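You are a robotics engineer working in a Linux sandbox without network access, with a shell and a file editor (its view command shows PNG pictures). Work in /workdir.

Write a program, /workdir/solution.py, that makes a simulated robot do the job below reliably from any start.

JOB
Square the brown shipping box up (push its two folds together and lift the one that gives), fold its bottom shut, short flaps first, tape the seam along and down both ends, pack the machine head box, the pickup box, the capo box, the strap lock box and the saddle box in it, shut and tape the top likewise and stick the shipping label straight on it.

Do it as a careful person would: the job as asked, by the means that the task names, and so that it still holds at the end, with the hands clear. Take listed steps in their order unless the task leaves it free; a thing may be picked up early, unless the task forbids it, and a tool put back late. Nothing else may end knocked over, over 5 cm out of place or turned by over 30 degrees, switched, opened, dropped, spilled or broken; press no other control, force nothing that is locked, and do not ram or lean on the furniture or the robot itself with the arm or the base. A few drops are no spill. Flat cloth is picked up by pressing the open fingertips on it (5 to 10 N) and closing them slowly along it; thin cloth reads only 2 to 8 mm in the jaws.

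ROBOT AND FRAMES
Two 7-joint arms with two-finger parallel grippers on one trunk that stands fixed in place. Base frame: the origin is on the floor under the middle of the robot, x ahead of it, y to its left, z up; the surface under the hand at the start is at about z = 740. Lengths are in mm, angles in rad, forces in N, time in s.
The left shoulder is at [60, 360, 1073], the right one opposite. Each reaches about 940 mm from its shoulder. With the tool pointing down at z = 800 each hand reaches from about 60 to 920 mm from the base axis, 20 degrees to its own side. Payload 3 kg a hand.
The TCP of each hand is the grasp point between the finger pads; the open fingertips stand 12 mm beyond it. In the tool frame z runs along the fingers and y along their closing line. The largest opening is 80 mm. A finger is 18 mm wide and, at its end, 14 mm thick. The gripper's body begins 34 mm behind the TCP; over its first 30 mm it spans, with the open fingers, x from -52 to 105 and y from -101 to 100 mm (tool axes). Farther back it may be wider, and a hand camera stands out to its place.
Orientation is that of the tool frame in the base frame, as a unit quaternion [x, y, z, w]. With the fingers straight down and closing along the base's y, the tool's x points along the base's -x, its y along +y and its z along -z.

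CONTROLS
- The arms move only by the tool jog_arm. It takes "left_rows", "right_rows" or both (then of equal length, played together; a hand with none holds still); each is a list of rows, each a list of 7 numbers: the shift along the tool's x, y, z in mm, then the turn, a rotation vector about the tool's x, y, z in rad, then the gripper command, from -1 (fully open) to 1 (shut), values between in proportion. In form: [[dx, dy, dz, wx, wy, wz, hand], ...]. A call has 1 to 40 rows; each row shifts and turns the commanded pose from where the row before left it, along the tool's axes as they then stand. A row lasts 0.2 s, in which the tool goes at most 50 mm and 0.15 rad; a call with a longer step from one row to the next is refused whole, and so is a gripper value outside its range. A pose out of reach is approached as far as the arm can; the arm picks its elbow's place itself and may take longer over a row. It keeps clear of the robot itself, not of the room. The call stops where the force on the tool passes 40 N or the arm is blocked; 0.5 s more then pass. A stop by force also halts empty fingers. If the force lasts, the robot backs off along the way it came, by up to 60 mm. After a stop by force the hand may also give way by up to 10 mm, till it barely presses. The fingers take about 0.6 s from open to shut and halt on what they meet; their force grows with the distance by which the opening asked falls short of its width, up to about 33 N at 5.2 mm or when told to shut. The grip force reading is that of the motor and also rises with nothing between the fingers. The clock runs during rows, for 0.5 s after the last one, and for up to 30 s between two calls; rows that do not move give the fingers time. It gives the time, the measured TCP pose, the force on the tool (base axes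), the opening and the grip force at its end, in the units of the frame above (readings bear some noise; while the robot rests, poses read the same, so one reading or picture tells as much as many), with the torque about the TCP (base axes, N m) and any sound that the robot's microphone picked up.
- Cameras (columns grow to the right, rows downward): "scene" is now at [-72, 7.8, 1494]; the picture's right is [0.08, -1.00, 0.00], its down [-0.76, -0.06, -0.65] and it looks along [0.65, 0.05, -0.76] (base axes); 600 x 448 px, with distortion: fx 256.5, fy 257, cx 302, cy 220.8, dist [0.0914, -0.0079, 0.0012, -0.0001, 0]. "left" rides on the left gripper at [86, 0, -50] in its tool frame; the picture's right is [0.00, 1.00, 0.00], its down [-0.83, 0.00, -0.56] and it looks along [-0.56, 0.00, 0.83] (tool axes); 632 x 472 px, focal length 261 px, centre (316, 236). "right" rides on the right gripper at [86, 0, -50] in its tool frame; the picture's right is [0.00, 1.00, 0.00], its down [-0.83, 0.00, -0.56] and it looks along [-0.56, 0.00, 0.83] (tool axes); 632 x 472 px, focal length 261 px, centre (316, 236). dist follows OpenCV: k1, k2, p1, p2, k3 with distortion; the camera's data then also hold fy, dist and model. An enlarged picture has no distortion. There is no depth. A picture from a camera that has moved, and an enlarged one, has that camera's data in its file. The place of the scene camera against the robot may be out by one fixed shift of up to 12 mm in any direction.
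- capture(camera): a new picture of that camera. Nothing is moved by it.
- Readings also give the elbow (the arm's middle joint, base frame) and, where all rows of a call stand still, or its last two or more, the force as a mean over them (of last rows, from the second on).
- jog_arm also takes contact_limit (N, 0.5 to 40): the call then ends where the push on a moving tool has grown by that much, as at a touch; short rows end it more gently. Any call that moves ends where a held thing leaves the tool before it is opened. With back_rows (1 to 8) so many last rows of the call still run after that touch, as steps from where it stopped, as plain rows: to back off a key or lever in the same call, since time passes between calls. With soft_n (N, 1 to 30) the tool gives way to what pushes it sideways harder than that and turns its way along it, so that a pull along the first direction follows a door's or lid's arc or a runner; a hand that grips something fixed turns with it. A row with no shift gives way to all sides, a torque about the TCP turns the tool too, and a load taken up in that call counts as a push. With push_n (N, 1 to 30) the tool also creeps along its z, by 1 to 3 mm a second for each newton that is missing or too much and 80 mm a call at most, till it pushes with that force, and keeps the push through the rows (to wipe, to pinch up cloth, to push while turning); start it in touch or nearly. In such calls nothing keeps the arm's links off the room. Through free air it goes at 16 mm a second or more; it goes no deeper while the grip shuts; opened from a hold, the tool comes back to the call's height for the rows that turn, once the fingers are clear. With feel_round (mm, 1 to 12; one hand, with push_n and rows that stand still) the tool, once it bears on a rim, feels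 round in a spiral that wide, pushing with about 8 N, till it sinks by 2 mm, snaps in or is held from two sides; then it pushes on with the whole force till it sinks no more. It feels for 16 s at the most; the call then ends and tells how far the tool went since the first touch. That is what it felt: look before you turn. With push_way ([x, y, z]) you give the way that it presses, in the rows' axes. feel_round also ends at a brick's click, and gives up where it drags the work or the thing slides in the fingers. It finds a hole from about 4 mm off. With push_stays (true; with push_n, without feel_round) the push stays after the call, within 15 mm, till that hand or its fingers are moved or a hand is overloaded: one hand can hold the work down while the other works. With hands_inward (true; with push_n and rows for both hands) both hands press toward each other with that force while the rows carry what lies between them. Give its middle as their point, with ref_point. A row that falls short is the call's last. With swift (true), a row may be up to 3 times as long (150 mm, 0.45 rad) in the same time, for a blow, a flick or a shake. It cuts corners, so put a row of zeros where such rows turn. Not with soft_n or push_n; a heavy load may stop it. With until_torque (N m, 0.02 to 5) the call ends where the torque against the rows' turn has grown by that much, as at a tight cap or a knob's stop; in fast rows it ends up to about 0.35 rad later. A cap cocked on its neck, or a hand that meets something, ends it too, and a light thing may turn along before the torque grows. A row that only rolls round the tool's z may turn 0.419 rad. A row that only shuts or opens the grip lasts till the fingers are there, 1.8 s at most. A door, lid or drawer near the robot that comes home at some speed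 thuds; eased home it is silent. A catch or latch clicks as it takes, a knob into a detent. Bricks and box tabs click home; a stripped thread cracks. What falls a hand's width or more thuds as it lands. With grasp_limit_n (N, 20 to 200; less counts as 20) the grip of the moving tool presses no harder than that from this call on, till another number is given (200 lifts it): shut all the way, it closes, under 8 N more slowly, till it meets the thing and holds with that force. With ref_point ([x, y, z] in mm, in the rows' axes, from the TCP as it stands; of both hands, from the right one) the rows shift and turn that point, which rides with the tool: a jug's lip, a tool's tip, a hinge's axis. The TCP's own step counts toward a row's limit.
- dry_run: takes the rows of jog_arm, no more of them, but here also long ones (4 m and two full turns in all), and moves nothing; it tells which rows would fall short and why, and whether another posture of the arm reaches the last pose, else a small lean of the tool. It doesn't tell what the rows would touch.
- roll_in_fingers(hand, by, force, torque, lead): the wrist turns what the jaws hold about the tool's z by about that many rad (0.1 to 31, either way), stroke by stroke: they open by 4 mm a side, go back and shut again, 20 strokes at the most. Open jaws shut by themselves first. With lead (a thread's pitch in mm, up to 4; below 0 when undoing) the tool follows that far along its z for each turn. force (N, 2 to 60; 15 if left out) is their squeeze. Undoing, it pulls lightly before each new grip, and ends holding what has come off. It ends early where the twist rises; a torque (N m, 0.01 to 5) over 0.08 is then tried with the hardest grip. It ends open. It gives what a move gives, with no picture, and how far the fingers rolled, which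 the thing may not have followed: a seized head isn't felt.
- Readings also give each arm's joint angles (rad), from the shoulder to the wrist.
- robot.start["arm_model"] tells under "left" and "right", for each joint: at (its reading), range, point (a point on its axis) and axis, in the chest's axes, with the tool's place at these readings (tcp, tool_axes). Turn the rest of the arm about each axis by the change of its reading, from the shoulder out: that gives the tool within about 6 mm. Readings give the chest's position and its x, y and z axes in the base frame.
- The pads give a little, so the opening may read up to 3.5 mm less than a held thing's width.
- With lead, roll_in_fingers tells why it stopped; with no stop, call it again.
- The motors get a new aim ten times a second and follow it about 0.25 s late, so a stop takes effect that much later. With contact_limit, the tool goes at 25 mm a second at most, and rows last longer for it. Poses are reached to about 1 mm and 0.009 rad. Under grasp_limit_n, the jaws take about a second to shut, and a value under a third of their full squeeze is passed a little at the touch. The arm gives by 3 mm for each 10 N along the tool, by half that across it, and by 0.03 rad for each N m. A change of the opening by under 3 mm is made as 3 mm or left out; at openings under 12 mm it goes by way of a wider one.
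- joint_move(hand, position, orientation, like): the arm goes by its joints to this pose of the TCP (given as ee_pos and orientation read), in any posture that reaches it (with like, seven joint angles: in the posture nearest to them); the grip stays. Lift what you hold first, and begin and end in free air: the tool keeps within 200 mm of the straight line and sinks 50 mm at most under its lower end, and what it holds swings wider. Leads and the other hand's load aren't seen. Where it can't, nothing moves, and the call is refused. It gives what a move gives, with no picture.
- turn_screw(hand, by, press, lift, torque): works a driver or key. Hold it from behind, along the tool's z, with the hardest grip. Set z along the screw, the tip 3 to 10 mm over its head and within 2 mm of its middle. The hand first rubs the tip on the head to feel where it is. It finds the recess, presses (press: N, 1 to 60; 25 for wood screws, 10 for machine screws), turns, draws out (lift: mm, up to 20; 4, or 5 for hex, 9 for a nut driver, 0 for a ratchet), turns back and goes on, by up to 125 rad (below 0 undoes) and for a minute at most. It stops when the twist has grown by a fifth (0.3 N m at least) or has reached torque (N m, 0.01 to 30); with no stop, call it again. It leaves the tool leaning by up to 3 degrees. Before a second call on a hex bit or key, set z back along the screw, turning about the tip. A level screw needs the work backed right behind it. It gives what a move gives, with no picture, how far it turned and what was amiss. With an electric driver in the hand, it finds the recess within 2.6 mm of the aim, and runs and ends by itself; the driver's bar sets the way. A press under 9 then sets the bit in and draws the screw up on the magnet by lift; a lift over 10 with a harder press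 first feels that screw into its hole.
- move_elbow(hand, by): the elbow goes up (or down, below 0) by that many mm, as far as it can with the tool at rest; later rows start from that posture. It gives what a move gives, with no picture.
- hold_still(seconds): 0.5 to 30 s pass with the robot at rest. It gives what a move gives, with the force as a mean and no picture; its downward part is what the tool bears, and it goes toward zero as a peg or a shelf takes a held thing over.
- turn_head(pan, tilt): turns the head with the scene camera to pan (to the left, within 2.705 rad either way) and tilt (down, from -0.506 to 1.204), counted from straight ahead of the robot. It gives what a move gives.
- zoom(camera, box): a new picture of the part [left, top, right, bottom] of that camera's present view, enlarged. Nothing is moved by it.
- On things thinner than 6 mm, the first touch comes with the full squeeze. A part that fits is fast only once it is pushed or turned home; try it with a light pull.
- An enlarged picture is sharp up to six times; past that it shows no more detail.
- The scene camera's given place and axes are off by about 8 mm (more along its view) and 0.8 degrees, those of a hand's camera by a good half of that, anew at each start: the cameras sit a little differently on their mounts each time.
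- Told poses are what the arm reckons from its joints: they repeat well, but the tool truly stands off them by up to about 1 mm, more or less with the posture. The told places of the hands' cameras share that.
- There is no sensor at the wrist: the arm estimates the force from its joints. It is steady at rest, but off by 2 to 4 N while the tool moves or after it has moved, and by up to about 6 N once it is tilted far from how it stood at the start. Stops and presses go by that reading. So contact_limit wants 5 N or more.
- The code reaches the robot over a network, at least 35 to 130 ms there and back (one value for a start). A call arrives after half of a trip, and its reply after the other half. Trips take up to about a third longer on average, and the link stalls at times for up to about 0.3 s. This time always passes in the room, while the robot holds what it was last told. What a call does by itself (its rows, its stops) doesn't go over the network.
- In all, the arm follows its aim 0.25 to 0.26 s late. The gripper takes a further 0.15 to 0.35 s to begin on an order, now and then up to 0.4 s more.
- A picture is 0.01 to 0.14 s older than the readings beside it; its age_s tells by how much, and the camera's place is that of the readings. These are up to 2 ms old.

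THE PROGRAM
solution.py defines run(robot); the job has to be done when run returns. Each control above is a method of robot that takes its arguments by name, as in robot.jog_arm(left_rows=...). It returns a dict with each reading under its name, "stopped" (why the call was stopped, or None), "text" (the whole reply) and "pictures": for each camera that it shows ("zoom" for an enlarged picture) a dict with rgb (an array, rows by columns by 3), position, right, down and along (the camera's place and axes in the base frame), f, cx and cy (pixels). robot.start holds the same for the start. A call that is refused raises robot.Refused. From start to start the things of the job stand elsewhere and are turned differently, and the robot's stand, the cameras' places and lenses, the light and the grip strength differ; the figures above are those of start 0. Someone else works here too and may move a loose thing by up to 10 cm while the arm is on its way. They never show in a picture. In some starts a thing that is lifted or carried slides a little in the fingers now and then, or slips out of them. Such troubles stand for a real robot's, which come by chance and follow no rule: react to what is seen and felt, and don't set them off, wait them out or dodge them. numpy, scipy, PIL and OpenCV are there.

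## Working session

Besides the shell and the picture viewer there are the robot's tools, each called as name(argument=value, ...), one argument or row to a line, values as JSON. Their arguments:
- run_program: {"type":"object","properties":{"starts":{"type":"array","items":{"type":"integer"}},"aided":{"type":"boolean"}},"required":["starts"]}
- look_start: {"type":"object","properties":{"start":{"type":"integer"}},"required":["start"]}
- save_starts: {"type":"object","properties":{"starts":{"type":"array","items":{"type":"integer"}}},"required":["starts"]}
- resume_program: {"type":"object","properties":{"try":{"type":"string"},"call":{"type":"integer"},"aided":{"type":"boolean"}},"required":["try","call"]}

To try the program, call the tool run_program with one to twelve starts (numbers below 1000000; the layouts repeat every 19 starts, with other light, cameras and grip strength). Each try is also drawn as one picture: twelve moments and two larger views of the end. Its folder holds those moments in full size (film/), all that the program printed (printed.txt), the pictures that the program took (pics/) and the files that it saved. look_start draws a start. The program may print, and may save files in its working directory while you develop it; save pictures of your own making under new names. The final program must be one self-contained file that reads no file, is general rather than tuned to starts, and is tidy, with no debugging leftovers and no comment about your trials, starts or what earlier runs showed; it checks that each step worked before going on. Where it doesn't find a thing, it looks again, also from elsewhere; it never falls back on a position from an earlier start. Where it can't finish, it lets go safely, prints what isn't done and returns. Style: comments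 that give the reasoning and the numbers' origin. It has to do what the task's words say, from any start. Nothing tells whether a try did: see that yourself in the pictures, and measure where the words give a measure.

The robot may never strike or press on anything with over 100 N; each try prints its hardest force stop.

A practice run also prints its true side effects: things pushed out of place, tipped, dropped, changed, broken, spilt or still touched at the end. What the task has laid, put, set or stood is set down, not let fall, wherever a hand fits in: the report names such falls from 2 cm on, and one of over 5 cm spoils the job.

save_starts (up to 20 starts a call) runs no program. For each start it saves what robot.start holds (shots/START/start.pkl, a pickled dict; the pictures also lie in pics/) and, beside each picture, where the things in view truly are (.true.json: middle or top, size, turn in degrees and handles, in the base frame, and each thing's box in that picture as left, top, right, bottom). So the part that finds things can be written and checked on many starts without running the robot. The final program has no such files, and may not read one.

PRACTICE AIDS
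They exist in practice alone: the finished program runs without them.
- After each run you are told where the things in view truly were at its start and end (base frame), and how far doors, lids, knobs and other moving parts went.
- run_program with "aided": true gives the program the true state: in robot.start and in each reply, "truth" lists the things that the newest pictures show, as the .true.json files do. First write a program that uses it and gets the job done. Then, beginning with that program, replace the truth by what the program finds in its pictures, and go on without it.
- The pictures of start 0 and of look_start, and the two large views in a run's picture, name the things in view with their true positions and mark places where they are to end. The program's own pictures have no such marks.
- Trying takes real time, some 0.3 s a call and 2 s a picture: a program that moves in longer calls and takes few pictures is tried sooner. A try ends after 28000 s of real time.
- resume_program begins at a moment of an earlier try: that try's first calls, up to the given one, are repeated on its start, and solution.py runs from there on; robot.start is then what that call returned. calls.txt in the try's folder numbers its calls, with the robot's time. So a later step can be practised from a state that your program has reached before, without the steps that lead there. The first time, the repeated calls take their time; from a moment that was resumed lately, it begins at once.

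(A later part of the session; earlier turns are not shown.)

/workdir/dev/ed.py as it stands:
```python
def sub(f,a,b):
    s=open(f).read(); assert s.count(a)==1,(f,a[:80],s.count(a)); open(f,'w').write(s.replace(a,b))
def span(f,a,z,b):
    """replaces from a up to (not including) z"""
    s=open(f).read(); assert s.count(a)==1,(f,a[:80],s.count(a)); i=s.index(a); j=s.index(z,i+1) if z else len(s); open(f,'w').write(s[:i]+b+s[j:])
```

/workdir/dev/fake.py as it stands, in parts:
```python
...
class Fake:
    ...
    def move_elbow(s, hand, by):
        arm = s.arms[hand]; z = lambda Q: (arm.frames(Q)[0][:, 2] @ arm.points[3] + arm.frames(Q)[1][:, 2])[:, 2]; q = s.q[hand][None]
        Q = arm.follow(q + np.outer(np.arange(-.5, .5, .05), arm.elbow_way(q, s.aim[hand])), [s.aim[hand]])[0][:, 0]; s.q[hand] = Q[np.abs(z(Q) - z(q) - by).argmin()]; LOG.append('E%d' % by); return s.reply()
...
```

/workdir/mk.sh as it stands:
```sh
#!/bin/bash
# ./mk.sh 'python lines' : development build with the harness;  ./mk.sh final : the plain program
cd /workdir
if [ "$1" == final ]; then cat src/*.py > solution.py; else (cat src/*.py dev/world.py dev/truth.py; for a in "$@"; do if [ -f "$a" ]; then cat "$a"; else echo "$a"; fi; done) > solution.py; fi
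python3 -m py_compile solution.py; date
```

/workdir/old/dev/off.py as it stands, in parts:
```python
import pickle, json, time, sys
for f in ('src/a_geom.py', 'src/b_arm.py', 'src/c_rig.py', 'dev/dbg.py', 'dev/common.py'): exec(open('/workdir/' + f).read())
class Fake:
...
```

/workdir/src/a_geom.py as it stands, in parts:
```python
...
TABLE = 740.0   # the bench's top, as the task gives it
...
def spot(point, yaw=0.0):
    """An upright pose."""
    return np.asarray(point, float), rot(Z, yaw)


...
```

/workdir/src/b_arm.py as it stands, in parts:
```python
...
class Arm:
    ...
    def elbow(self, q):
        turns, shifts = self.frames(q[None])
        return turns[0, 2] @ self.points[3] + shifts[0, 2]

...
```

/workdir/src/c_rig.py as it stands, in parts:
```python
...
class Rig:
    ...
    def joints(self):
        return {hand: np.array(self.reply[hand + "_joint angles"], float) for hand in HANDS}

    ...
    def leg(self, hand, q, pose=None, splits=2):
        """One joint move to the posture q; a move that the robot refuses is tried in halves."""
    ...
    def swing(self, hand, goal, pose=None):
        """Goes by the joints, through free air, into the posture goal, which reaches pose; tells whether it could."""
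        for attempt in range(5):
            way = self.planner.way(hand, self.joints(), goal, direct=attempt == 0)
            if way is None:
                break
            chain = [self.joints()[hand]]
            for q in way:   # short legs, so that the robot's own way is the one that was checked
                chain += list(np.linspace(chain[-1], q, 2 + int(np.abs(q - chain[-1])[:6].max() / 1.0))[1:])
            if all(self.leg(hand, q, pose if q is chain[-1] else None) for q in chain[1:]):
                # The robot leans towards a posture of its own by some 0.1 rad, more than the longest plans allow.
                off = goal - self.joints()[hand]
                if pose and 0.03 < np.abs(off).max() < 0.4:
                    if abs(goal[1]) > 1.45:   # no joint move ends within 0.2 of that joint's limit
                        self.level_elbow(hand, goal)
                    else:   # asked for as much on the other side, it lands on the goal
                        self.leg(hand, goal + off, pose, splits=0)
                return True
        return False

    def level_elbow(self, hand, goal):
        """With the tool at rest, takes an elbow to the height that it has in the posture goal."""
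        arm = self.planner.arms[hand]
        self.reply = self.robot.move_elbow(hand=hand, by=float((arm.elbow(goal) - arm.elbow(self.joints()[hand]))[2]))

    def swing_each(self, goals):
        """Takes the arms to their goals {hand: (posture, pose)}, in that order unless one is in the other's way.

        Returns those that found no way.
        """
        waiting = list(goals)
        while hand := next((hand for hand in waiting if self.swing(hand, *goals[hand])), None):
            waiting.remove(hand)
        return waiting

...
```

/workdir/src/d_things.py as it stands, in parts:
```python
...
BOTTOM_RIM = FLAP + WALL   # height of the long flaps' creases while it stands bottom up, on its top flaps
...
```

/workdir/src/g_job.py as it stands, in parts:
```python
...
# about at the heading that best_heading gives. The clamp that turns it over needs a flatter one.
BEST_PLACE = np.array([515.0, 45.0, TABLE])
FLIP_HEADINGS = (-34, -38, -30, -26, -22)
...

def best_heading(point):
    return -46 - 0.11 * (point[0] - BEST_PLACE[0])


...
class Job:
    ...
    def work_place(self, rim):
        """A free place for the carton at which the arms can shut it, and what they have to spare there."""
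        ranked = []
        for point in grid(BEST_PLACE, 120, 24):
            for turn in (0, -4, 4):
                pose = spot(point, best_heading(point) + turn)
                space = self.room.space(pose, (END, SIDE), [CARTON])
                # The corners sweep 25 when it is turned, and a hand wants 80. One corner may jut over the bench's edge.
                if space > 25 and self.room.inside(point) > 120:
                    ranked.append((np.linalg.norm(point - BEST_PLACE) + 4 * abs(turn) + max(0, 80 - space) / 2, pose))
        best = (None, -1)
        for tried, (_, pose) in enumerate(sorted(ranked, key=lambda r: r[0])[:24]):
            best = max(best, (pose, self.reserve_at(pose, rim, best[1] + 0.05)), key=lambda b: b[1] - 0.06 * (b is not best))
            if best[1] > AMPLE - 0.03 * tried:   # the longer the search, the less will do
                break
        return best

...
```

```bash
cd /workdir && PYTHONPATH=dev python3 - <<'E'
from ed import *
span('src/c_rig.py','''                # The robot leans towards a posture of its own''','''    def swing_each''','''                # The robot leans towards a posture of its own by some 0.1 rad, more than the longest plans allow.
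                off = goal - self.joints()[hand]
                if pose and 0.03 < np.abs(off).max() < 0.4 and not self.level_elbow(hand, goal):
                    self.leg(hand, goal + off, pose, splits=0)   # asked for as much on the other side, it lands nearer
                return True
        return False

    def level_elbow(self, hand, goal):
        """With the tool at rest, takes an elbow to its height in the posture goal, if that way is steep enough to tell."""
        arm = self.planner.arms[hand]
        way = arm.elbow(goal) - arm.elbow(self.joints()[hand])
        steep = abs(way[2]) > max(2, 0.4 * np.linalg.norm(way))
        if steep:
            self.reply = self.robot.move_elbow(hand=hand, by=float(way[2]))
        return steep

''')
sub('src/g_job.py','''BEST_PLACE = np.array([515.0, 45.0, TABLE])''','''BEST_PLACE = np.array([515.0, 27.0, TABLE])''')
sub('src/g_job.py','''def best_heading(point):
    return -46 - 0.11 * (point[0] - BEST_PLACE[0])
''','''def best_heading(point, rim):
    """The middle of a band some 7 degrees wide in the arms' model.

    Flatter, the right arm meets a limit as the taping begins; steeper, it ends at the left one's shoulder.
    """
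    return (-45 if rim == BOTTOM_RIM else -48.5) + (point - BEST_PLACE) @ [-0.085, 0.125, 0]
''')
sub('src/g_job.py','''            for turn in (0, -4, 4):
                pose = spot(point, best_heading(point) + turn)''','''            for turn in (0, -2.5, 2.5):
                pose = spot(point, best_heading(point, rim) + turn)''')
sub('src/g_job.py','+ 4 * abs(turn) + max(0, 80','+ 12 * abs(turn) + max(0, 80')
E
sed -n 42,80p dev/fake.py; grep -n "best_heading" -r dev src | grep -v "^src/g_job"
```

```text
LOG = []; _choose = Planner.choose; _select = Rig.select; VERB = '-v' in sys.argv
def choose(P, *a, **k): r = _choose(P, *a, **k); P.spares.append(r[0]); return r
def select(g, plans, jaws, touch=(), stay=(), **kw):
    g.planner.spares = []; sp, key, tracks = _select(g, plans, jaws, touch=touch, stay=stay, **kw)
    if QUIET: return sp, key, tracks
    if tracks is None: LOG.append('NONE')
    elif sp < 0.2 or len(g.planner.spares) > 1: LOG.append('%.1f%s' % (sp, ('#%d' % list(plans).index(key)) * (len(plans) > 1)))
    if sp < 0 and VERB:
        for k in ([key] if tracks is not None else list(plans)[:4]): LOG.append('\n   %s' % (k,)); why(g, plans[k], touch, stay, jaws, lambda x: LOG.append('\n' + x))
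        LOG.append('\n')
    return sp, key, tracks
QUIET = []; _wp = Job.work_place; _ra = Job.reserve_at; _res = Job.reserve; _sd = Job.set_down; _pg = Job.drag_gun; TRIED = []
def reserve(j, *a):
    QUIET.append(0)
    try: return _res(j, *a)
    finally: QUIET.pop()
def reserve_at(j, *a): TRIED.append(0); return _ra(j, *a)
def work_place(j, rim):
    TRIED.clear(); p, r = _wp(j, rim); LOG.append('W(%d,%d,%d)n%d:%.1f' % (*p[0][:2], heading(p[1][:, 0]), len(TRIED), r) if p else 'W-none'); return p, r
def set_down(j): name, hand = j.held[:2]; _sd(j); LOG.append('<%s %s -> %d,%d>' % (name[:4], hand[0], *j.where(name)[0][:2]))
def drag_gun(j, goal): a = j.where(TAPE_GUN); _pg(j, goal); LOG.append('<gun %s %d>' % ((place(goal, [-141.5, 50.5, 0]) - place(a, [-141.5, 50.5, 0]))[:2].round(), heading(goal[1][:, 0]) - heading(a[1][:, 0])))
Job.work_place, Job.reserve_at, Job.reserve, Job.set_down, Job.drag_gun = work_place, reserve_at, reserve, set_down, drag_gun
Planner.choose, Rig.select, Planner.spares = choose, select, []
import signal, collections
PROF = collections.Counter()
def sample(sig, fr):
    names = []
    while fr:
        if fr.f_code.co_filename.endswith(('g_job.py', 'c_rig.py')) and fr.f_code.co_name[0] != '<': names.append(fr.f_code.co_name)
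        fr = fr.f_back
    PROF['>'.join(n for n in names[::-1] if n not in ('reserve', 'reserves', 'select'))] += 1
    if time.time() - t0 > LIMIT: raise Failed('TIMEOUT')
LIMIT = 400; import atexit; atexit.register(lambda: signal.setitimer(signal.ITIMER_REAL, 0))
if __name__ == '__main__':
    signal.signal(signal.SIGALRM, sample); signal.setitimer(signal.ITIMER_REAL, 1, 1)
    args = [a for a in sys.argv[1:] if a[0] != '-']
    for a in sys.argv[1:]:
        if a.startswith('-x'): exec(a[2:])
    for n in (range(19) if args[0] == 'all' else eval('[%s]' % args[0])):
```

```bash
cd /workdir && (python3 dev/fake.py 0,1,2,3,4,5,6,7,8 > /tmp/f1.txt 2>&1 & python3 dev/fake.py 9,10,11,12,13,14,15,16,17,18 > /tmp/f2.txt 2>&1; wait); cut -c1-420 /tmp/f1.txt /tmp/f2.txt
```

```text
Still running in the background as job /tmp/bash_jobs.1000/4b7b527b03c2 (pid 29144).
```

```bash
cd /workdir; cut -c1-420 /tmp/f1.txt /tmp/f2.txt
```

```text
L0 [1 W(515,51,-42)n3:0.5 W(515,27,-48)n1:0.5 <gun [ -1. -38.] 0>] [9 0.5#4] [10 0.3#1 -0.3#3] [11 -0.2#5] [16 0.5#1] clock 769 cpu 66 [('make_room>work_place>reserve_at', 24)]
L1 [1 W(491,51,-39)n11:-0.1 W(515,27,-48)n11:-0.1 W(491,51,-39)n4:0.1 W(515,27,-48)n2:0.1 1.1#1 <gun [ -3. -38.] 0>] [6 0.1 0.1] [7 -0.0#0] [9 0.5#4] [10 0.4#6 <pick r -> 500,-410> 1.5#2] [11 0.9#72 1.5#8 <capo l -> 660,420> -0.2#5] [15 0.1 0.1] [16 0.5#1] clock 801 cpu 119 [('make_room>work_place>reserve_at', 55)]
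L2 [1 W(491,75,-36)n17:-0.3 W(491,75,-40)n1:0.3 W(491,51,-39)n6:0.0 W(515,51,-45)n1:0.2 <gun [ -3. -38.] 0>] [3 1.5#2] [7 0.0#0] [9 0.5#4] [10 0.7#1 -0.1#2] [11 -0.2#5] [16 0.3#3] clock 756 cpu 161 [('make_room>work_place>reserve_at', 103)]
L3 [1 W(515,27,-45)n1:0.5 W(515,27,-48)n1:0.5] [9 0.4#4] [10 -0.3#3] [11 0.7#5 <capo l -> 520,380> -0.2#5] [13 1.2#23 0.7#5 <sadd r -> 500,-370> 1.5#2] clock 794 cpu 65 
L4 [1 W(515,27,-45)n1:0.4 W(515,27,-48)n1:0.5] [9 0.3#5] [10 1.2#1 -0.3#3] [11 -0.2#4] [16 0.5#1] clock 740 cpu 45 
L5 [1 W(539,51,-44)n9:0.0 W(515,75,-42)n10:0.2 W(515,51,-42)n3:0.4 W(515,27,-48)n1:0.3 1.5#6 <gun [ 26. -28.] 0>] [6 -0.0#0] [9 1.5#1 0.3#5] [10 1.5#6 <pick r -> 500,-330> 1.5#2] [11 -0.2#5] [12 0.3#28 <stra l -> 520,380>] [14 0.3#1] [16 0.5#1] clock 803 cpu 85 [('make_room>work_place>reserve_at', 31)]
L6 [1 W(515,27,-45)n1:0.5 W(515,27,-48)n1:0.5] [9 0.6#4] [10 -0.1#2] [11 -0.2#4] [13 0.4#24 0.5#1 <sadd l -> 520,380>] clock 789 cpu 45 
L7 [1 W(515,27,-45)n1:0.5 W(515,27,-48)n1:0.5 1.3#4 <sadd l -> 520,360>] [6 0.6#1] [9 0.6#4] [10 -0.3#3] [11 -0.2#5] clock 757 cpu 57 
L8 [1 W(515,27,-45)n8:-0.0 W(515,27,-48)n2:0.1 W(491,51,-39)n7:0.1 W(515,27,-48)n2:0.1 0.6#1 <gun [-26. -28.] 0>] [6 0.1 0.1] [7 0.2#0] [9 0.3#5] [10 1.3#16 <pick l -> 600,420> -0.3#3] [11 -0.2#4] [12 0.3#1] [15 0.2 0.1] [16 0.5#1] clock 770 cpu 121 [('make_room>work_place>reserve_at', 65)]
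L9 [1 W(515,27,-45)n4:0.1 W(515,27,-48)n4:0.1 <sadd l -> 560,420>] [2 0.4#2] [6 0.1 0.1] [7 0.2#0] [9 0.4#5] [10 1.3#14 1.5#1 <pick r -> 540,-370> 1.5#2] [11 -0.2#5] [15 0.1 0.1] [16 0.6#1] clock 812 cpu 92 [('make_room>clear_goods>in_the_way>squaring_reserve', 16), ('make_room>clear_goods>in_the_way>picking_reserve', 16)]
L10 [1 W(515,51,-42)n2:0.5 W(515,27,-48)n1:0.5 0.8#1 <sadd l -> 420,440>] [9 0.5#4] [10 -0.1#3] [11 1.5#8 <capo l -> 520,380> -0.2#5] [13 0.3#1] [16 0.5#1] clock 788 cpu 65 
L11 [1 W(491,51,-39)n6:0.0 W(515,27,-48)n1:0.5 0.6#13 <gun [-24. -29.] -18> 1.1#32 <sadd l -> 600,400>] [2 0.1#2] [7 0.0#0] [9 0.5#4] [10 0.5#1 -0.3#3] [11 -0.2#5] [16 0.6#1] clock 800 cpu 187 [('make_room>squaring_reserve', 60), ('make_room>work_place>reserve_at', 38), ('make_room>clear_goods>in_the_way>picking_reserve', 17)]
L12 [1 W(491,75,-36)n12:-0.2 W(515,27,-48)n10:-0.1 W(515,51,-42)n14:-0.2 W(515,27,-48)n1:0.5 W(491,75,-36)n15:-0.0 W(515,27,-48)n1:0.5 0.5#1 <gun [-28. -25.] -18> <sadd l -> 620,340>] [2 0.2#2] [5 0.2#0] [7 -0.0#2] [9 1.3#28 0.4#8 <mach l -> 360,300> 0.3#5] [10 1.4#46 <pick r -> 440,-410> 1.5#2] [11 -0.2#5] [12 0.3#16 <stra l -> 500,400>] [16 0.5#1] clock 864 cpu 250 [('make_room>work_place>reserve_at', 142), ('make_
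L13 [1 W(515,27,-45)n1:0.5 W(515,27,-48)n1:0.5] [2 1.5#1] [9 1.3#44 1.5#1 <mach l -> 480,340> 0.5#4] [10 1.1#4 <pick l -> 520,380> -0.1#2] [11 -0.2#5] [13 0.8#9 <sadd l -> 520,380>] clock 824 cpu 77 [('make_room>clear_goods>in_the_way>squaring_reserve', 17)]
L14 [1 W(515,27,-45)n1:0.5 W(515,27,-48)n1:0.5] [9 0.6#4] [10 -0.1#2] [11 -0.2#5] [12 0.8#1] [13 0.6#32 <sadd l -> 520,380>] clock 754 cpu 53 
L15 [1 W(491,51,-39)n2:0.2 W(515,51,-45)n1:0.5] [2 0.8#1] [7 0.7#2] [9 0.6#4] [10 -0.3#3] [11 -0.2#5] [13 1.5#8 <sadd l -> 520,380>] [16 0.3#1] clock 772 cpu 73 
L16 [1 W-none W-none W(587,27,-51)n16:-0.3 W(587,27,-54)n1:0.5 W-none W(587,51,-54)n8:0.3 W-none W(587,51,-54)n10:0.3 <gun [ 17. -34.] 0>] [3 1.0#12] [5 -0.0#0] [6 -0.3 0.4#2] [9 0.5#4] [10 -0.1#3] [11 0.7#100 1.2#1 <capo l -> 540,380> -0.2#5] clock 791 cpu 159 [('make_room>work_place>reserve_at', 98)]
L17 [1 W(515,27,-45)n8:-0.1 W(515,27,-48)n3:0.1 W(515,51,-42)n4:0.1 W(515,27,-48)n1:0.2 0.8#1 <gun [-26. -28.] 0> 0.9#15 <stra l -> 540,340>] [6 0.2 0.2] [7 0.2#0] [9 0.6#56 0.6#5 <mach l -> 520,460> 0.3#5] [10 -0.3#3] [11 -0.2#4] [15 0.2 0.2] [16 0.5#1] clock 816 cpu 113 [('make_room>work_place>reserve_at', 42)]
L18 [1 W(587,27,-51)n8:-0.0 W(587,27,-54)n3:0.1 W(587,3,-54)n3:0.5 W(587,27,-54)n3:0.1 <gun [ 34. -18.] 0> 0.8#8 0.6#2 0.8#3 0.6#22 <sadd l -> 840,200>] [2 1.0#1] [9 0.5#4] [10 -0.0#2] [11 0.3#1 -0.2#5] [14 0.1#1] clock 797 cpu 156 [('make_room>work_place>reserve_at', 53), ('make_room>clear_goods>in_the_way>squaring_reserve', 17), ('make_room>clear_goods>set_down>free_place>squaring_reserve', 16)]
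```

```bash
cd /workdir && for s in 92 93 94 97 98 99; do echo -n "$s: "; awk '/== step/{printf " [%s]",$3} /^   plan/{v=$NF; if (v<0.25) {$1=""; printf "%s;",$0}}' runs/103_start$s/trace.txt; echo; done; grep -n "def why" -A22 dev/world.py | head -40
```

```text
92:  [0] [1] [2] [3] [4] [5] (-1,) 0.2; [6] [7] (0.40646733818259406,) -0.3; [8] [9] [10] (1, 6) -0.1; [11] (1, -8) -0.1; [12] [13] [14] [15] (-40, 40) -0.0; (-40, 40) -0.1; [16] [17]
93:  [0] [1] [2] [3] [4] [5] [6] () 0.0; 0 0.0; [7] [8] [9] [10] (-1, 6) -0.3; [11] (1, -8) -0.1; [12] [13] [14] [15] () -0.0; 0 -0.0; [16] [17]
94:  [0] [1] [2] (-25,) -0.1; [3] [4] [5] [6] (0, 40) 0.2; [7] [8] [9] [10] (1, 6) 0.0; [11] (1, -8) -0.0; [12] [13] [14] (1,) 0.1; [15] [16] [17]
97:  [0] [1] [2] [3] [4] [5] [6] (-40, 40) 0.2; [7] (10.145754433669289,) -0.1; [8] [9] [10] (1, 6) -0.0; [11] (1, -8) -0.1; [12] [13] [14] [15] [16] (-1, 45) 0.2; [17]
98:  [0] [1] [2] [3] [4] [5] [6] (40, 40) -0.0; None -9.0; None -9.0; None -9.0; [7] [8] [9] [10] (-1, 6) -0.3; [11] (1, -8) -0.1; [12] [13] [14] [15] [16] [17]
99:  [0] [1] [2] [3] [4] [5] [6] [7] [8] [9] [10] (1, 6) -0.0; [11] (1, -8) -0.1; [12] [13] [14] [15] [16] [17]
22:def why(rig, phases, touch=(), stay=(), jaws=None, log=print, shared=None):
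23-    P = rig.planner; paths = chain(phases); now = {h: q if h in stay or h in paths else PARKED[h] for h, q in rig.joints().items()}
24-    for h in HANDS: P.arms[h].opening = (jaws or {}).get(h, rig.opening(h))
25-    ends = np.cumsum([len(next(iter(p.values()))) for p in phases]); ph = lambda leg: int(np.searchsorted(ends, leg))
26-    dense, legs = densify({h: [p[0]] + list(p) for h, p in paths.items()}, 30, 0.12); best = {}
27-    for h in paths:
28-        arm = P.arms[h]; Q = now[h][None] if h in stay else arm.postures(dense[h][0], now[h], P.rng)
29-        if not len(Q): log('     %s first pose unreachable %s' % (h, dense[h][0][0])); continue
30-        T, res = arm.follow(Q, dense[h]); cl = np.array([P.clearance(h, t, touch).min() for t in T])
31-        i = int(np.argmax(np.minimum(res, cl / ARM_GAP - 1))); t = T[i]; c, r, link = arm.balls(t); k = int(np.argmin(P.clearance(h, t, touch)))
32-        bonus = 15. * (link >= 7); parts = {}
33-        def note(n, gp, ok): gp = np.where(ok, gp + bonus, 999); parts[n] = (gp.min(), link[gp.argmin()])
34-        note('bench', c[k, :, 2] - TABLE - r, (link >= 2) & (link < 8)); note('wall', (c[k] - rig.room.wall[0]) @ rig.room.wall[1] - r, link >= 2)
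35-        for n, (pose, solids) in rig.room.things.items(): note(n, np.min([s.gaps(local(pose, c[k])) for s in solids], axis=0) - r, (link >= 2) & ((link < 5) | (n not in touch)))
36-        n = min(parts, key=parts.get); m = np.minimum(t - arm.low, arm.high - t); j = np.unravel_index(m.argmin(), m.shape)
37-        log('     %s res %.1f (j%d %.2f ph%d) clear %.0f ph%d [%s %.0f link%d] q0 %s' % (h[0], res[i], j[1] + 1, m.min(), ph(legs[j[0]]), cl[i], ph(legs[k]), n, *parts[n], np.round(t[0], 1)))
38-        joins = next(k for k, p in enumerate(phases) if h in p); t = t.copy(); t[[ph(l) < joins for l in legs]] = now[h]; best[h] = t
39-    m = ball_gap(*[x for h in HANDS for x in P.shape(h, best.get(h, np.tile(now[h], (len(legs), 1))), True)]); m[[ph(l) >= (shared or 99) for l in legs]] = 999; k = int(m.argmin())
40-    B = [P.arms[h].balls(best.get(h, np.tile(now[h], (len(legs), 1)))[k:k + 1]) for h in HANDS]; D = np.linalg.norm(B[0][0][0][:, None] - B[1][0][0], axis=2) - B[0][1][:, None] - B[1][1]; a, b = np.unravel_index(D.argmin(), D.shape)
41-    log('     mutual %.0f ph%d links %d %d at %s' % (m.min(), ph(legs[k]), B[0][2][a], B[1][2][b], B[0][0][0][a].round()))
42-    if os.environ.get('DRAW'): draw(rig, {h: best.get(h, np.tile(now[h], (len(legs), 1)))[k] for h in HANDS})
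43-def draw(rig, q, out='/tmp/m.png'):
44-    S = 0.5; tiles = []
```

```bash
cd /workdir && cp -r src old/src_105 && ./mk.sh final && wc -l solution.py && grep -n "open(\|truth\|pickle" solution.py
```

```text
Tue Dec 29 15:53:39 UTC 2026
2374 solution.py
```

run_program(
  starts=[1000,1001,1002,1003,1004,1005,1006,1007],
)

```text
start 1000: the program ran to its end; ended at 1499 s after 881 calls; force stops 0; side effects: none; picture: runs/105_start1000/film.png
truly, at the start (base frame, mm): brown shipping box middle [372.0, 176.0, 742.0], turned -91.0 degrees; machine head box middle [415.0, 397.0, 759.0], turned -90.0 degrees; brown shipping box inside top [328.0, 177.0, 829.0], turned -91.0 degrees; pickup box middle [321.0, 425.0, 758.0], turned 25.0 degrees; capo box middle [485.0, 365.0, 754.0], turned 77.0 degrees; strap lock box middle [664.0, 444.0, 755.0], turned 171.0 degrees; saddle box middle [632.0, 67.0, 752.0], turned 167.0 degrees; shipping label middle [584.0, -415.0, 815.0], turned -74.0 degrees; shipping box leaflet middle [875.0, 124.0, 873.0], turned -75.0 degrees; brown shipping box back top flap middle [463.0, 2.0, 752.0], turned to 0.0 degrees (shut 90.0, open 0.0); brown shipping box left wall middle [373.0, 205.0, 749.0], turned to 2.0 degrees (shut 90.0, open 0.0); brown shipping box left top flap middle [463.0, 203.0, 749.0], turned to 0.0 degrees (shut 90.0, open 0.0); brown shipping box left bottom flap middle [282.0, 207.0, 749.0], turned to 0.0 degrees (shut 90.0, open 0.0); brown shipping box front top flap middle [466.0, 174.0, 742.0], turned to 0.0 degrees (shut 90.0, open 0.0); brown shipping box front bottom flap middle [278.0, 178.0, 742.0], turned to 0.0 degrees (shut 90.0, open 0.0); brown shipping box back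 wall middle [369.0, 4.0, 752.0], turned to 178.0 degrees (shut 90.0, open 0.0)
truly, at the end (base frame, mm): brown shipping box middle [443.0, -34.0, 792.0], turned 132.0 degrees; machine head box middle [443.0, 80.0, 766.0], turned 36.0 degrees; brown shipping box inside top [508.0, 24.0, 748.0], turned 132.0 degrees; pickup box middle [549.0, -58.0, 765.0], turned -139.0 degrees; capo box middle [499.0, 18.0, 757.0], turned -139.0 degrees; strap lock box middle [500.0, 16.0, 786.0], turned -138.0 degrees; saddle box middle [499.0, 15.0, 814.0], turned -138.0 degrees; shipping label middle [488.0, 3.0, 845.0], turned 42.0 degrees
truly, parts that move: brown shipping box back top flap turns from 90 (shut) to 0 (open) degrees: 0 at the start, -0.2 to 90.3 on the way, 90.2 at the end; brown shipping box left wall turns from 90 (shut) to 0 (open) degrees: 2 at the start, 2 to 100 on the way, 89.2 at the end; brown shipping box left top flap turns from 90 (shut) to 0 (open) degrees: 0 at the start, -1.4 to 90 on the way, 89.9 at the end; brown shipping box left bottom flap turns from 90 (shut) to 0 (open) degrees: 0 at the start, 0 to 90.8 on the way, 89.7 at the end; brown shipping box front top flap turns from 90 (shut) to 0 (open) degrees: 0 at the start, -0.8 to 90.3 on the way, 90.2 at the end; brown shipping box front bottom flap turns from 90 (shut) to 0 (open) degrees: 0 at the start, 0 to 90.3 on the way, 90 at the end; brown shipping box back wall turns from 90 (shut) to 0 (open) degrees: 178 at the start, 80 to 178 on the way, 90.8 at the end; brown shipping box back bottom flap turns from 90 (shut) to 0 (open) degrees: 0 at the start, -8.4 to 90.3 on the way, 90 at the end
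Could not tape its bottom: no posture of the arms serves for the move.
Could not pack the machine head box: stopped (left hand): the held thing left the tool; the commanded pose is now the measured one.

start 1001: the program ran to its end; ended at 1055 s after 681 calls; force stops 0; side effects: none; picture: runs/105_start1001/film.png
truly, at the start (base frame, mm): brown shipping box middle [497.0, 162.0, 742.0], turned -94.0 degrees; machine head box middle [616.0, 475.0, 759.0], turned 23.0 degrees; brown shipping box inside top [453.0, 166.0, 829.0], turned -94.0 degrees; pickup box middle [463.0, 466.0, 758.0], turned -49.0 degrees; capo box middle [633.0, 337.0, 754.0], turned 42.0 degrees; strap lock box middle [793.0, 187.0, 755.0], turned -173.0 degrees; saddle box middle [739.0, 86.0, 752.0], turned 167.0 degrees; shipping label middle [584.0, -392.0, 815.0], turned -126.0 degrees; brown shipping box back wall middle [484.0, -9.0, 752.0], turned to 178.0 degrees (shut 90.0, open 0.0); brown shipping box back top flap middle [578.0, -16.0, 752.0], turned to 0.0 degrees (shut 90.0, open 0.0); brown shipping box back bottom flap middle [390.0, -2.0, 752.0], turned to 0.0 degrees (shut 90.0, open 0.0); red tape gun middle [565.0, -198.0, 769.0], turned 4.0 degrees; brown shipping box left bottom flap middle [409.0, 198.0, 749.0], turned to 0.0 degrees (shut 90.0, open 0.0); brown shipping box left wall middle [499.0, 191.0, 749.0], turned to 2.0 degrees (shut 90.0, open 0.0); brown shipping box front top flap middle [591.0, 155.0, 742.0], turned to 0.0 degrees (shut 90.0, open 0.0); brown shipping box front bottom flap middle [403.0, 169.0, 742.0], turned to 0.0 degrees (shut 90.0, open 0.0)
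truly, at the end (base frame, mm): brown shipping box middle [449.0, -32.0, 792.0], turned 132.0 degrees; machine head box middle [468.0, 105.0, 766.0], turned 42.0 degrees; brown shipping box inside top [515.0, 27.0, 748.0], turned 132.0 degrees; pickup box middle [550.0, -55.0, 765.0], turned 41.0 degrees; capo box middle [505.0, 20.0, 757.0], turned -138.0 degrees; strap lock box middle [506.0, 18.0, 786.0], turned 41.0 degrees; saddle box middle [507.0, 18.0, 814.0], turned -139.0 degrees; shipping label middle [494.0, 3.0, 845.0], turned 42.0 degrees
truly, parts that move: brown shipping box back wall turns from 90 (shut) to 0 (open) degrees: 178 at the start, 80.6 to 178 on the way, 90.1 at the end; brown shipping box back top flap turns from 90 (shut) to 0 (open) degrees: 0 at the start, 0 to 90.3 on the way, 90.2 at the end; brown shipping box back bottom flap turns from 90 (shut) to 0 (open) degrees: 0 at the start, -9.6 to 90.3 on the way, 90 at the end; brown shipping box left bottom flap turns from 90 (shut) to 0 (open) degrees: 0 at the start, 0 to 90.6 on the way, 89.7 at the end; brown shipping box left wall turns from 90 (shut) to 0 (open) degrees: 2 at the start, 2 to 99.5 on the way, 89.9 at the end; brown shipping box front top flap turns from 90 (shut) to 0 (open) degrees: 0 at the start, -0.4 to 90.3 on the way, 90.2 at the end; brown shipping box front bottom flap turns from 90 (shut) to 0 (open) degrees: 0 at the start, -0.4 to 90.3 on the way, 90 at the end; brown shipping box left top flap turns from 90 (shut) to 0 (open) degrees: 0 at the start, -0.6 to 90 on the way, 89.9 at the end

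start 1002: the program ran to its end; ended at 1223 s after 859 calls; force stops 0; side effects: none; picture: runs/105_start1002/film.png
truly, at the start (base frame, mm): brown shipping box middle [535.0, 171.0, 742.0], turned -90.0 degrees; machine head box middle [510.0, 380.0, 759.0], turned -86.0 degrees; brown shipping box inside top [490.0, 171.0, 829.0], turned -90.0 degrees; pickup box middle [425.0, 375.0, 758.0], turned -89.0 degrees; capo box middle [780.0, 333.0, 754.0], turned -160.0 degrees; strap lock box middle [599.0, 457.0, 755.0], turned -52.0 degrees; saddle box middle [812.0, 98.0, 752.0], turned 102.0 degrees; shipping label middle [680.0, -380.0, 815.0], turned -90.0 degrees; brown shipping box back wall middle [535.0, -1.0, 752.0], turned to 178.0 degrees (shut 90.0, open 0.0); brown shipping box back top flap middle [629.0, -1.0, 752.0], turned to 0.0 degrees (shut 90.0, open 0.0); brown shipping box back bottom flap middle [441.0, -1.0, 752.0], turned to 0.0 degrees (shut 90.0, open 0.0); brown shipping box left bottom flap middle [445.0, 200.0, 749.0], turned to 0.0 degrees (shut 90.0, open 0.0); red tape gun middle [548.0, -216.0, 769.0], turned 2.0 degrees; brown shipping box front top flap middle [629.0, 171.0, 742.0], turned to 0.0 degrees (shut 90.0, open 0.0); brown shipping box left wall middle [535.0, 200.0, 749.0], turned to 2.0 degrees (shut 90.0, open 0.0); brown shipping box left top flap middle [626.0, 200.0, 749.0], turned to 0.0 degrees (shut 90.0, open 0.0)
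truly, at the end (base frame, mm): brown shipping box middle [443.0, -40.0, 792.0], turned 131.0 degrees; machine head box middle [440.0, 74.0, 766.0], turned 39.0 degrees; brown shipping box inside top [509.0, 18.0, 748.0], turned 131.0 degrees; pickup box middle [545.0, -64.0, 765.0], turned 41.0 degrees; capo box middle [497.0, 12.0, 757.0], turned 40.0 degrees; strap lock box middle [499.0, 11.0, 786.0], turned -139.0 degrees; saddle box middle [500.0, 11.0, 814.0], turned -139.0 degrees; shipping label middle [534.0, -14.0, 845.0], turned -49.0 degrees
truly, parts that move: brown shipping box back wall turns from 90 (shut) to 0 (open) degrees: 178 at the start, 80.3 to 178 on the way, 90.5 at the end; brown shipping box back top flap turns from 90 (shut) to 0 (open) degrees: 0 at the start, -0.3 to 90.3 on the way, 90.1 at the end; brown shipping box back bottom flap turns from 90 (shut) to 0 (open) degrees: 0 at the start, -8.4 to 90.3 on the way, 90 at the end; brown shipping box left bottom flap turns from 90 (shut) to 0 (open) degrees: 0 at the start, 0 to 90.6 on the way, 89.7 at the end; brown shipping box front top flap turns from 90 (shut) to 0 (open) degrees: 0 at the start, -0.5 to 90.3 on the way, 90.1 at the end; brown shipping box left wall turns from 90 (shut) to 0 (open) degrees: 2 at the start, 2 to 99.7 on the way, 89.5 at the end; brown shipping box left top flap turns from 90 (shut) to 0 (open) degrees: 0 at the start, -1.3 to 90 on the way, 89.8 at the end; brown shipping box front bottom flap turns from 90 (shut) to 0 (open) degrees: 0 at the start, -0.1 to 90.3 on the way, 90 at the end
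Could not tape its bottom: no posture of the arms serves for the move.
Could not press the label down: the label is not to be seen on the carton.
Could not press the label down: the label is not to be seen on the carton.
Could not press the label down: the label is not to be seen on the carton.
Could not press the label down: the label is not to be seen on the carton.
Not done: press the label down.

start 1003: the program ran to its end; ended at 1014 s after 623 calls; force stops 1, the hardest at 40 N; side effects: none; picture: runs/105_start1003/film.png
truly, at the start (base frame, mm): brown shipping box middle [466.0, 166.0, 742.0], turned -93.0 degrees; machine head box middle [476.0, 438.0, 759.0], turned -77.0 degrees; brown shipping box inside top [421.0, 168.0, 829.0], turned -93.0 degrees; pickup box middle [371.0, 366.0, 758.0], turned -82.0 degrees; capo box middle [643.0, 395.0, 754.0], turned 56.0 degrees; strap lock box middle [677.0, 274.0, 755.0], turned -104.0 degrees; saddle box middle [728.0, 151.0, 752.0], turned -87.0 degrees; shipping label middle [764.0, -323.0, 815.0], turned -73.0 degrees; brown shipping box back top flap middle [552.0, -11.0, 752.0], turned to 0.0 degrees (shut 90.0, open 0.0); brown shipping box back wall middle [458.0, -6.0, 752.0], turned to 178.0 degrees (shut 90.0, open 0.0); red tape gun middle [531.0, -198.0, 769.0], turned 11.0 degrees; brown shipping box back bottom flap middle [363.0, -2.0, 752.0], turned to 0.0 degrees (shut 90.0, open 0.0); brown shipping box front top flap middle [560.0, 161.0, 742.0], turned to 0.0 degrees (shut 90.0, open 0.0); brown shipping box left top flap middle [558.0, 190.0, 749.0], turned to 0.0 degrees (shut 90.0, open 0.0); brown shipping box left wall middle [467.0, 195.0,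 749.0], turned to 2.0 degrees (shut 90.0, open 0.0); brown shipping box left bottom flap middle [377.0, 199.0, 749.0], turned to 0.0 degrees (shut 90.0, open 0.0)
truly, at the end (base frame, mm): brown shipping box middle [454.0, -12.0, 792.0], turned 135.0 degrees; machine head box middle [465.0, 126.0, 766.0], turned -135.0 degrees; brown shipping box inside top [516.0, 50.0, 748.0], turned 135.0 degrees; pickup box middle [593.0, 7.0, 765.0], turned -136.0 degrees; capo box middle [507.0, 45.0, 757.0], turned -136.0 degrees; strap lock box middle [509.0, 42.0, 786.0], turned 44.0 degrees; saddle box middle [508.0, 42.0, 814.0], turned 44.0 degrees; shipping label middle [820.0, -306.0, 816.0], turned -73.0 degrees; brown shipping box right top flap middle [465.0, 103.0, 839.0], turned to 90.0 degrees (shut 90.0, open 0.0)
truly, parts that move: brown shipping box back top flap turns from 90 (shut) to 0 (open) degrees: 0 at the start, -0.3 to 90.3 on the way, 90.3 at the end; brown shipping box back wall turns from 90 (shut) to 0 (open) degrees: 178 at the start, 80.5 to 178 on the way, 90.4 at the end; brown shipping box back bottom flap turns from 90 (shut) to 0 (open) degrees: 0 at the start, -7.9 to 90.3 on the way, 90 at the end; brown shipping box front top flap turns from 90 (shut) to 0 (open) degrees: 0 at the start, -0.9 to 90.3 on the way, 90.2 at the end; brown shipping box left top flap turns from 90 (shut) to 0 (open) degrees: 0 at the start, -1.2 to 90 on the way, 90 at the end; brown shipping box left wall turns from 90 (shut) to 0 (open) degrees: 2 at the start, 2 to 99.5 on the way, 89.6 at the end; brown shipping box left bottom flap turns from 90 (shut) to 0 (open) degrees: 0 at the start, 0 to 90.8 on the way, 89.7 at the end; brown shipping box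 front bottom flap turns from 90 (shut) to 0 (open) degrees: 0 at the start, -0.3 to 90.3 on the way, 90 at the end
Could not lay the label on it: the label has stayed on its feeder.
Could not lay the label on it: stopped in row 2 (right hand): the force on the tool passed its limit at 40 N (the readings are from after the stop); the commanded pose is now the measured one.
Could not lay the label on it: the label has stayed on its feeder.
Could not lay the label on it: no posture of the arms serves for the move.
Not done: lay the label on it, press the label down.

start 1004: the program ran to its end; ended at 1059 s after 655 calls; force stops 0; side effects: none; picture: runs/105_start1004/film.png
truly, at the start (base frame, mm): brown shipping box middle [597.0, 217.0, 742.0], turned -63.0 degrees; machine head box middle [630.0, 425.0, 759.0], turned -127.0 degrees; brown shipping box inside top [557.0, 197.0, 829.0], turned -63.0 degrees; pickup box middle [520.0, 476.0, 758.0], turned 89.0 degrees; capo box middle [788.0, 535.0, 754.0], turned 16.0 degrees; strap lock box middle [733.0, 437.0, 755.0], turned 74.0 degrees; saddle box middle [832.0, 309.0, 752.0], turned 115.0 degrees; shipping label middle [894.0, -311.0, 815.0], turned -117.0 degrees; brown shipping box back bottom flap middle [589.0, 22.0, 752.0], turned to 0.0 degrees (shut 90.0, open 0.0); red tape gun middle [647.0, -200.0, 769.0], turned -18.0 degrees; brown shipping box back wall middle [674.0, 64.0, 752.0], turned to 178.0 degrees (shut 90.0, open 0.0); brown shipping box front bottom flap middle [512.0, 175.0, 742.0], turned to 0.0 degrees (shut 90.0, open 0.0); brown shipping box left bottom flap middle [503.0, 203.0, 749.0], turned to 0.0 degrees (shut 90.0, open 0.0); brown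 shipping box left wall middle [583.0, 243.0, 749.0], turned to 2.0 degrees (shut 90.0, open 0.0); brown shipping box back top flap middle [758.0, 106.0, 752.0], turned to 0.0 degrees (shut 90.0, open 0.0); brown shipping box left top flap middle [664.0, 284.0, 749.0], turned to 0.0 degrees (shut 90.0, open 0.0)
truly, at the end (base frame, mm): brown shipping box middle [513.0, -28.0, 792.0], turned 126.0 degrees; machine head box middle [523.0, 88.0, 766.0], turned 35.0 degrees; brown shipping box inside top [585.0, 23.0, 748.0], turned 126.0 degrees; pickup box middle [616.0, -60.0, 765.0], turned -144.0 degrees; capo box middle [573.0, 19.0, 757.0], turned -144.0 degrees; strap lock box middle [576.0, 17.0, 786.0], turned -144.0 degrees; saddle box middle [576.0, 17.0, 814.0], turned -145.0 degrees; shipping label middle [563.0, 4.0, 845.0], turned 36.0 degrees
truly, parts that move: brown shipping box back bottom flap turns from 90 (shut) to 0 (open) degrees: 0 at the start, -12.3 to 90.3 on the way, 90 at the end; brown shipping box back wall turns from 90 (shut) to 0 (open) degrees: 178 at the start, 81.2 to 178 on the way, 90.3 at the end; brown shipping box front bottom flap turns from 90 (shut) to 0 (open) degrees: 0 at the start, 0 to 90.3 on the way, 90 at the end; brown shipping box left bottom flap turns from 90 (shut) to 0 (open) degrees: 0 at the start, -0.4 to 91 on the way, 89.7 at the end; brown shipping box left wall turns from 90 (shut) to 0 (open) degrees: 2 at the start, 2 to 98.8 on the way, 89.7 at the end; brown shipping box back top flap turns from 90 (shut) to 0 (open) degrees: 0 at the start, -0.7 to 90.3 on the way, 90.2 at the end; brown shipping box left top flap turns from 90 (shut) to 0 (open) degrees: 0 at the start, -1.3 to 90 on the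 way, 89.9 at the end; brown shipping box front top flap turns from 90 (shut) to 0 (open) degrees: 0 at the start, -0.7 to 90.3 on the way, 90.2 at the end

start 1005: the program ran to its end; ended at 1215 s after 739 calls; force stops 0; side effects: none; picture: runs/105_start1005/film.png
truly, at the start (base frame, mm): brown shipping box middle [435.0, 171.0, 742.0], turned -90.0 degrees; machine head box middle [517.0, 427.0, 759.0], turned 6.0 degrees; brown shipping box inside top [390.0, 171.0, 829.0], turned -90.0 degrees; pickup box middle [394.0, 384.0, 758.0], turned 89.0 degrees; capo box middle [661.0, 376.0, 754.0], turned -173.0 degrees; strap lock box middle [610.0, 221.0, 755.0], turned 104.0 degrees; saddle box middle [696.0, 219.0, 752.0], turned -55.0 degrees; shipping label middle [580.0, -380.0, 815.0], turned -90.0 degrees; brown shipping box back top flap middle [529.0, -1.0, 752.0], turned to 0.0 degrees (shut 90.0, open 0.0); brown shipping box back wall middle [435.0, -1.0, 752.0], turned to 178.0 degrees (shut 90.0, open 0.0); shipping box leaflet middle [869.0, 130.0, 873.0], turned -90.0 degrees; brown shipping box left wall middle [435.0, 200.0, 749.0], turned to 2.0 degrees (shut 90.0, open 0.0); brown shipping box front top flap middle [529.0, 171.0, 742.0], turned to 0.0 degrees (shut 90.0, open 0.0); brown shipping box left top flap middle [526.0, 200.0, 749.0], turned to 0.0 degrees (shut 90.0, open 0.0); red tape gun middle [448.0, -216.0, 769.0], turned 2.0 degrees; brown shipping box left bottom flap middle [345.0, 200.0, 749.0], turned to 0.0 degrees (shut 90.0, open 0.0)
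truly, at the end (base frame, mm): brown shipping box middle [452.0, -31.0, 792.0], turned 132.0 degrees; machine head box middle [468.0, 102.0, 766.0], turned -136.0 degrees; brown shipping box inside top [518.0, 28.0, 748.0], turned 132.0 degrees; pickup box middle [592.0, -23.0, 765.0], turned 42.0 degrees; capo box middle [507.0, 22.0, 757.0], turned 41.0 degrees; strap lock box middle [509.0, 22.0, 786.0], turned -138.0 degrees; saddle box middle [508.0, 20.0, 814.0], turned 42.0 degrees; shipping label middle [498.0, 8.0, 845.0], turned 42.0 degrees
truly, parts that move: brown shipping box back top flap turns from 90 (shut) to 0 (open) degrees: 0 at the start, -0.3 to 90.3 on the way, 90.2 at the end; brown shipping box back wall turns from 90 (shut) to 0 (open) degrees: 178 at the start, 79.9 to 178 on the way, 90.1 at the end; brown shipping box left wall turns from 90 (shut) to 0 (open) degrees: 2 at the start, 2 to 100.1 on the way, 89.9 at the end; brown shipping box front top flap turns from 90 (shut) to 0 (open) degrees: 0 at the start, -0.7 to 90.3 on the way, 90.2 at the end; brown shipping box left top flap turns from 90 (shut) to 0 (open) degrees: 0 at the start, -1.3 to 90 on the way, 89.9 at the end; brown shipping box left bottom flap turns from 90 (shut) to 0 (open) degrees: 0 at the start, 0 to 90.1 on the way, 89.7 at the end; brown shipping box back bottom flap turns from 90 (shut) to 0 (open) degrees: 0 at the start, -8.5 to 90.3 on the way, 90 at the end; brown shipping box front bottom flap turns from 90 (shut) to 0 (open) degrees: 0 at the start, -0.3 to 90.3 on the way, 90 at the end
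Could not tape its bottom: no posture of the arms serves for the move.

start 1006: the program ran to its end; ended at 735 s after 435 calls; force stops 0; side effects: none; picture: runs/105_start1006/film.png
truly, at the start (base frame, mm): brown shipping box middle [600.0, 176.0, 742.0], turned -78.0 degrees; machine head box middle [630.0, 375.0, 759.0], turned -90.0 degrees; brown shipping box inside top [557.0, 166.0, 829.0], turned -78.0 degrees; pickup box middle [488.0, 454.0, 758.0], turned -96.0 degrees; capo box middle [729.0, 457.0, 754.0], turned 81.0 degrees; strap lock box middle [829.0, 322.0, 755.0], turned 126.0 degrees; saddle box middle [867.0, 140.0, 752.0], turned 34.0 degrees; shipping label middle [901.0, -388.0, 815.0], turned -92.0 degrees; brown shipping box back bottom flap middle [545.0, -12.0, 752.0], turned to 0.0 degrees (shut 90.0, open 0.0); brown shipping box back wall middle [637.0, 8.0, 752.0], turned to 178.0 degrees (shut 90.0, open 0.0); brown shipping box front bottom flap middle [508.0, 156.0, 742.0], turned to 0.0 degrees (shut 90.0, open 0.0); brown shipping box left bottom flap middle [506.0, 185.0, 749.0], turned to 0.0 degrees (shut 90.0, open 0.0); brown shipping box back top flap middle [729.0, 28.0, 752.0], turned to 0.0 degrees (shut 90.0, open 0.0); red tape gun middle [672.0, -199.0, 769.0], turned 17.0 degrees; brown shipping box left wall middle [594.0, 204.0, 749.0], turned to 2.0 degrees (shut 90.0, open 0.0); brown shipping box left top flap middle [683.0, 223.0, 749.0], turned to 0.0 degrees (shut 90.0, open 0.0)
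truly, at the end (base frame, mm): brown shipping box middle [511.0, -29.0, 792.0], turned 124.0 degrees; machine head box middle [681.0, 145.0, 759.0], turned -158.0 degrees; brown shipping box inside top [584.0, 20.0, 748.0], turned 124.0 degrees; pickup box middle [488.0, 454.0, 758.0], turned -96.0 degrees; capo box middle [729.0, 457.0, 754.0], turned 81.0 degrees; strap lock box middle [829.0, 322.0, 755.0], turned 126.0 degrees; saddle box middle [839.0, 199.0, 752.0], turned 1.0 degrees; shipping label middle [901.0, -388.0, 815.0], turned -92.0 degrees; brown shipping box right top flap middle [516.0, 119.0, 883.0], turned to -0.1 degrees (shut 90.0, open 0.0)
truly, parts that move: brown shipping box back bottom flap turns from 90 (shut) to 0 (open) degrees: 0 at the start, -10.6 to 90.3 on the way, 90.2 at the end; brown shipping box back wall turns from 90 (shut) to 0 (open) degrees: 178 at the start, 80.7 to 178 on the way, 92.2 at the end; brown shipping box front bottom flap turns from 90 (shut) to 0 (open) degrees: 0 at the start, 0 to 90.3 on the way, 90.2 at the end; brown shipping box left bottom flap turns from 90 (shut) to 0 (open) degrees: 0 at the start, -0.5 to 90.7 on the way, 89.9 at the end; brown shipping box back top flap turns from 90 (shut) to 0 (open) degrees: 0 at the start, -0.3 to 2.4 on the way, 0.8 at the end; brown shipping box left wall turns from 90 (shut) to 0 (open) degrees: 2 at the start, 2 to 99.3 on the way, 87.8 at the end; brown shipping box left top flap turns from 90 (shut) to 0 (open) degrees: 0 at the start, -1.2 to 0 on the way, -0 at the end; brown shipping box front top flap turns from 90 (shut) to 0 (open) degrees: 0 at the start, -0.7 to 1.9 on the way, -0.7 at the end
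Could not pack the machine head box: stopped (left hand): the held thing left the tool; the commanded pose is now the measured one.
Could not pack the machine head box: stopped (left hand): the held thing left the tool; the commanded pose is now the measured one.
Could not pack the machine head box: the machine head box is not to be seen.
Could not pack the machine head box: the machine head box is not to be seen.
Not done: pack the machine head box, pack the pickup box, pack the capo box, pack the strap lock box, pack the saddle box, fold its top shut, tape its top, lay the label on it, press the label down.

start 1007: the program ran to its end; ended at 997 s after 642 calls; force stops 0; side effects: none; picture: runs/105_start1007/film.png
truly, at the start (base frame, mm): brown shipping box middle [506.0, 141.0, 742.0], turned -83.0 degrees; machine head box middle [596.0, 389.0, 759.0], turned 7.0 degrees; brown shipping box inside top [462.0, 136.0, 829.0], turned -83.0 degrees; pickup box middle [367.0, 341.0, 758.0], turned -40.0 degrees; capo box middle [478.0, 414.0, 754.0], turned -96.0 degrees; strap lock box middle [774.0, 234.0, 755.0], turned -43.0 degrees; saddle box middle [742.0, 114.0, 752.0], turned -127.0 degrees; shipping label middle [761.0, -362.0, 815.0], turned -118.0 degrees; brown shipping box back bottom flap middle [434.0, -41.0, 752.0], turned to 0.0 degrees (shut 90.0, open 0.0); brown shipping box back wall middle [527.0, -29.0, 752.0], turned to 178.0 degrees (shut 90.0, open 0.0); brown shipping box left bottom flap middle [413.0, 159.0, 749.0], turned to 0.0 degrees (shut 90.0, open 0.0); brown shipping box front bottom flap middle [413.0, 130.0, 742.0], turned to 0.0 degrees (shut 90.0, open 0.0); brown shipping box left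 wall middle [503.0, 170.0, 749.0], turned to 2.0 degrees (shut 90.0, open 0.0); brown shipping box back top flap middle [621.0, -18.0, 752.0], turned to 0.0 degrees (shut 90.0, open 0.0); red tape gun middle [565.0, -212.0, 769.0], turned -1.0 degrees; brown shipping box left top flap middle [592.0, 181.0, 749.0], turned to 0.0 degrees (shut 90.0, open 0.0)
truly, at the end (base frame, mm): brown shipping box middle [448.0, -34.0, 792.0], turned 132.0 degrees; machine head box middle [442.0, 82.0, 766.0], turned -138.0 degrees; brown shipping box inside top [513.0, 25.0, 748.0], turned 132.0 degrees; pickup box middle [588.0, -22.0, 765.0], turned -139.0 degrees; capo box middle [503.0, 18.0, 757.0], turned 42.0 degrees; strap lock box middle [504.0, 17.0, 786.0], turned -138.0 degrees; shipping label middle [491.0, 3.0, 845.0], turned 42.0 degrees
truly, parts that move: brown shipping box back bottom flap turns from 90 (shut) to 0 (open) degrees: 0 at the start, -9.2 to 90.3 on the way, 90 at the end; brown shipping box back wall turns from 90 (shut) to 0 (open) degrees: 178 at the start, 80.1 to 178 on the way, 90.6 at the end; brown shipping box left bottom flap turns from 90 (shut) to 0 (open) degrees: 0 at the start, 0 to 90.9 on the way, 89.7 at the end; brown shipping box front bottom flap turns from 90 (shut) to 0 (open) degrees: 0 at the start, -0.4 to 90.3 on the way, 90 at the end; brown shipping box left wall turns from 90 (shut) to 0 (open) degrees: 2 at the start, 2 to 99.9 on the way, 89.4 at the end; brown shipping box back top flap turns from 90 (shut) to 0 (open) degrees: 0 at the start, -0.3 to 90.3 on the way, 90.2 at the end; brown shipping box left top flap turns from 90 (shut) to 0 (open) degrees: 0 at the start, -1.3 to 90 on the way, 89.9 at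 the end; brown shipping box front top flap turns from 90 (shut) to 0 (open) degrees: 0 at the start, -0.6 to 90.3 on the way, 90.2 at the end
```

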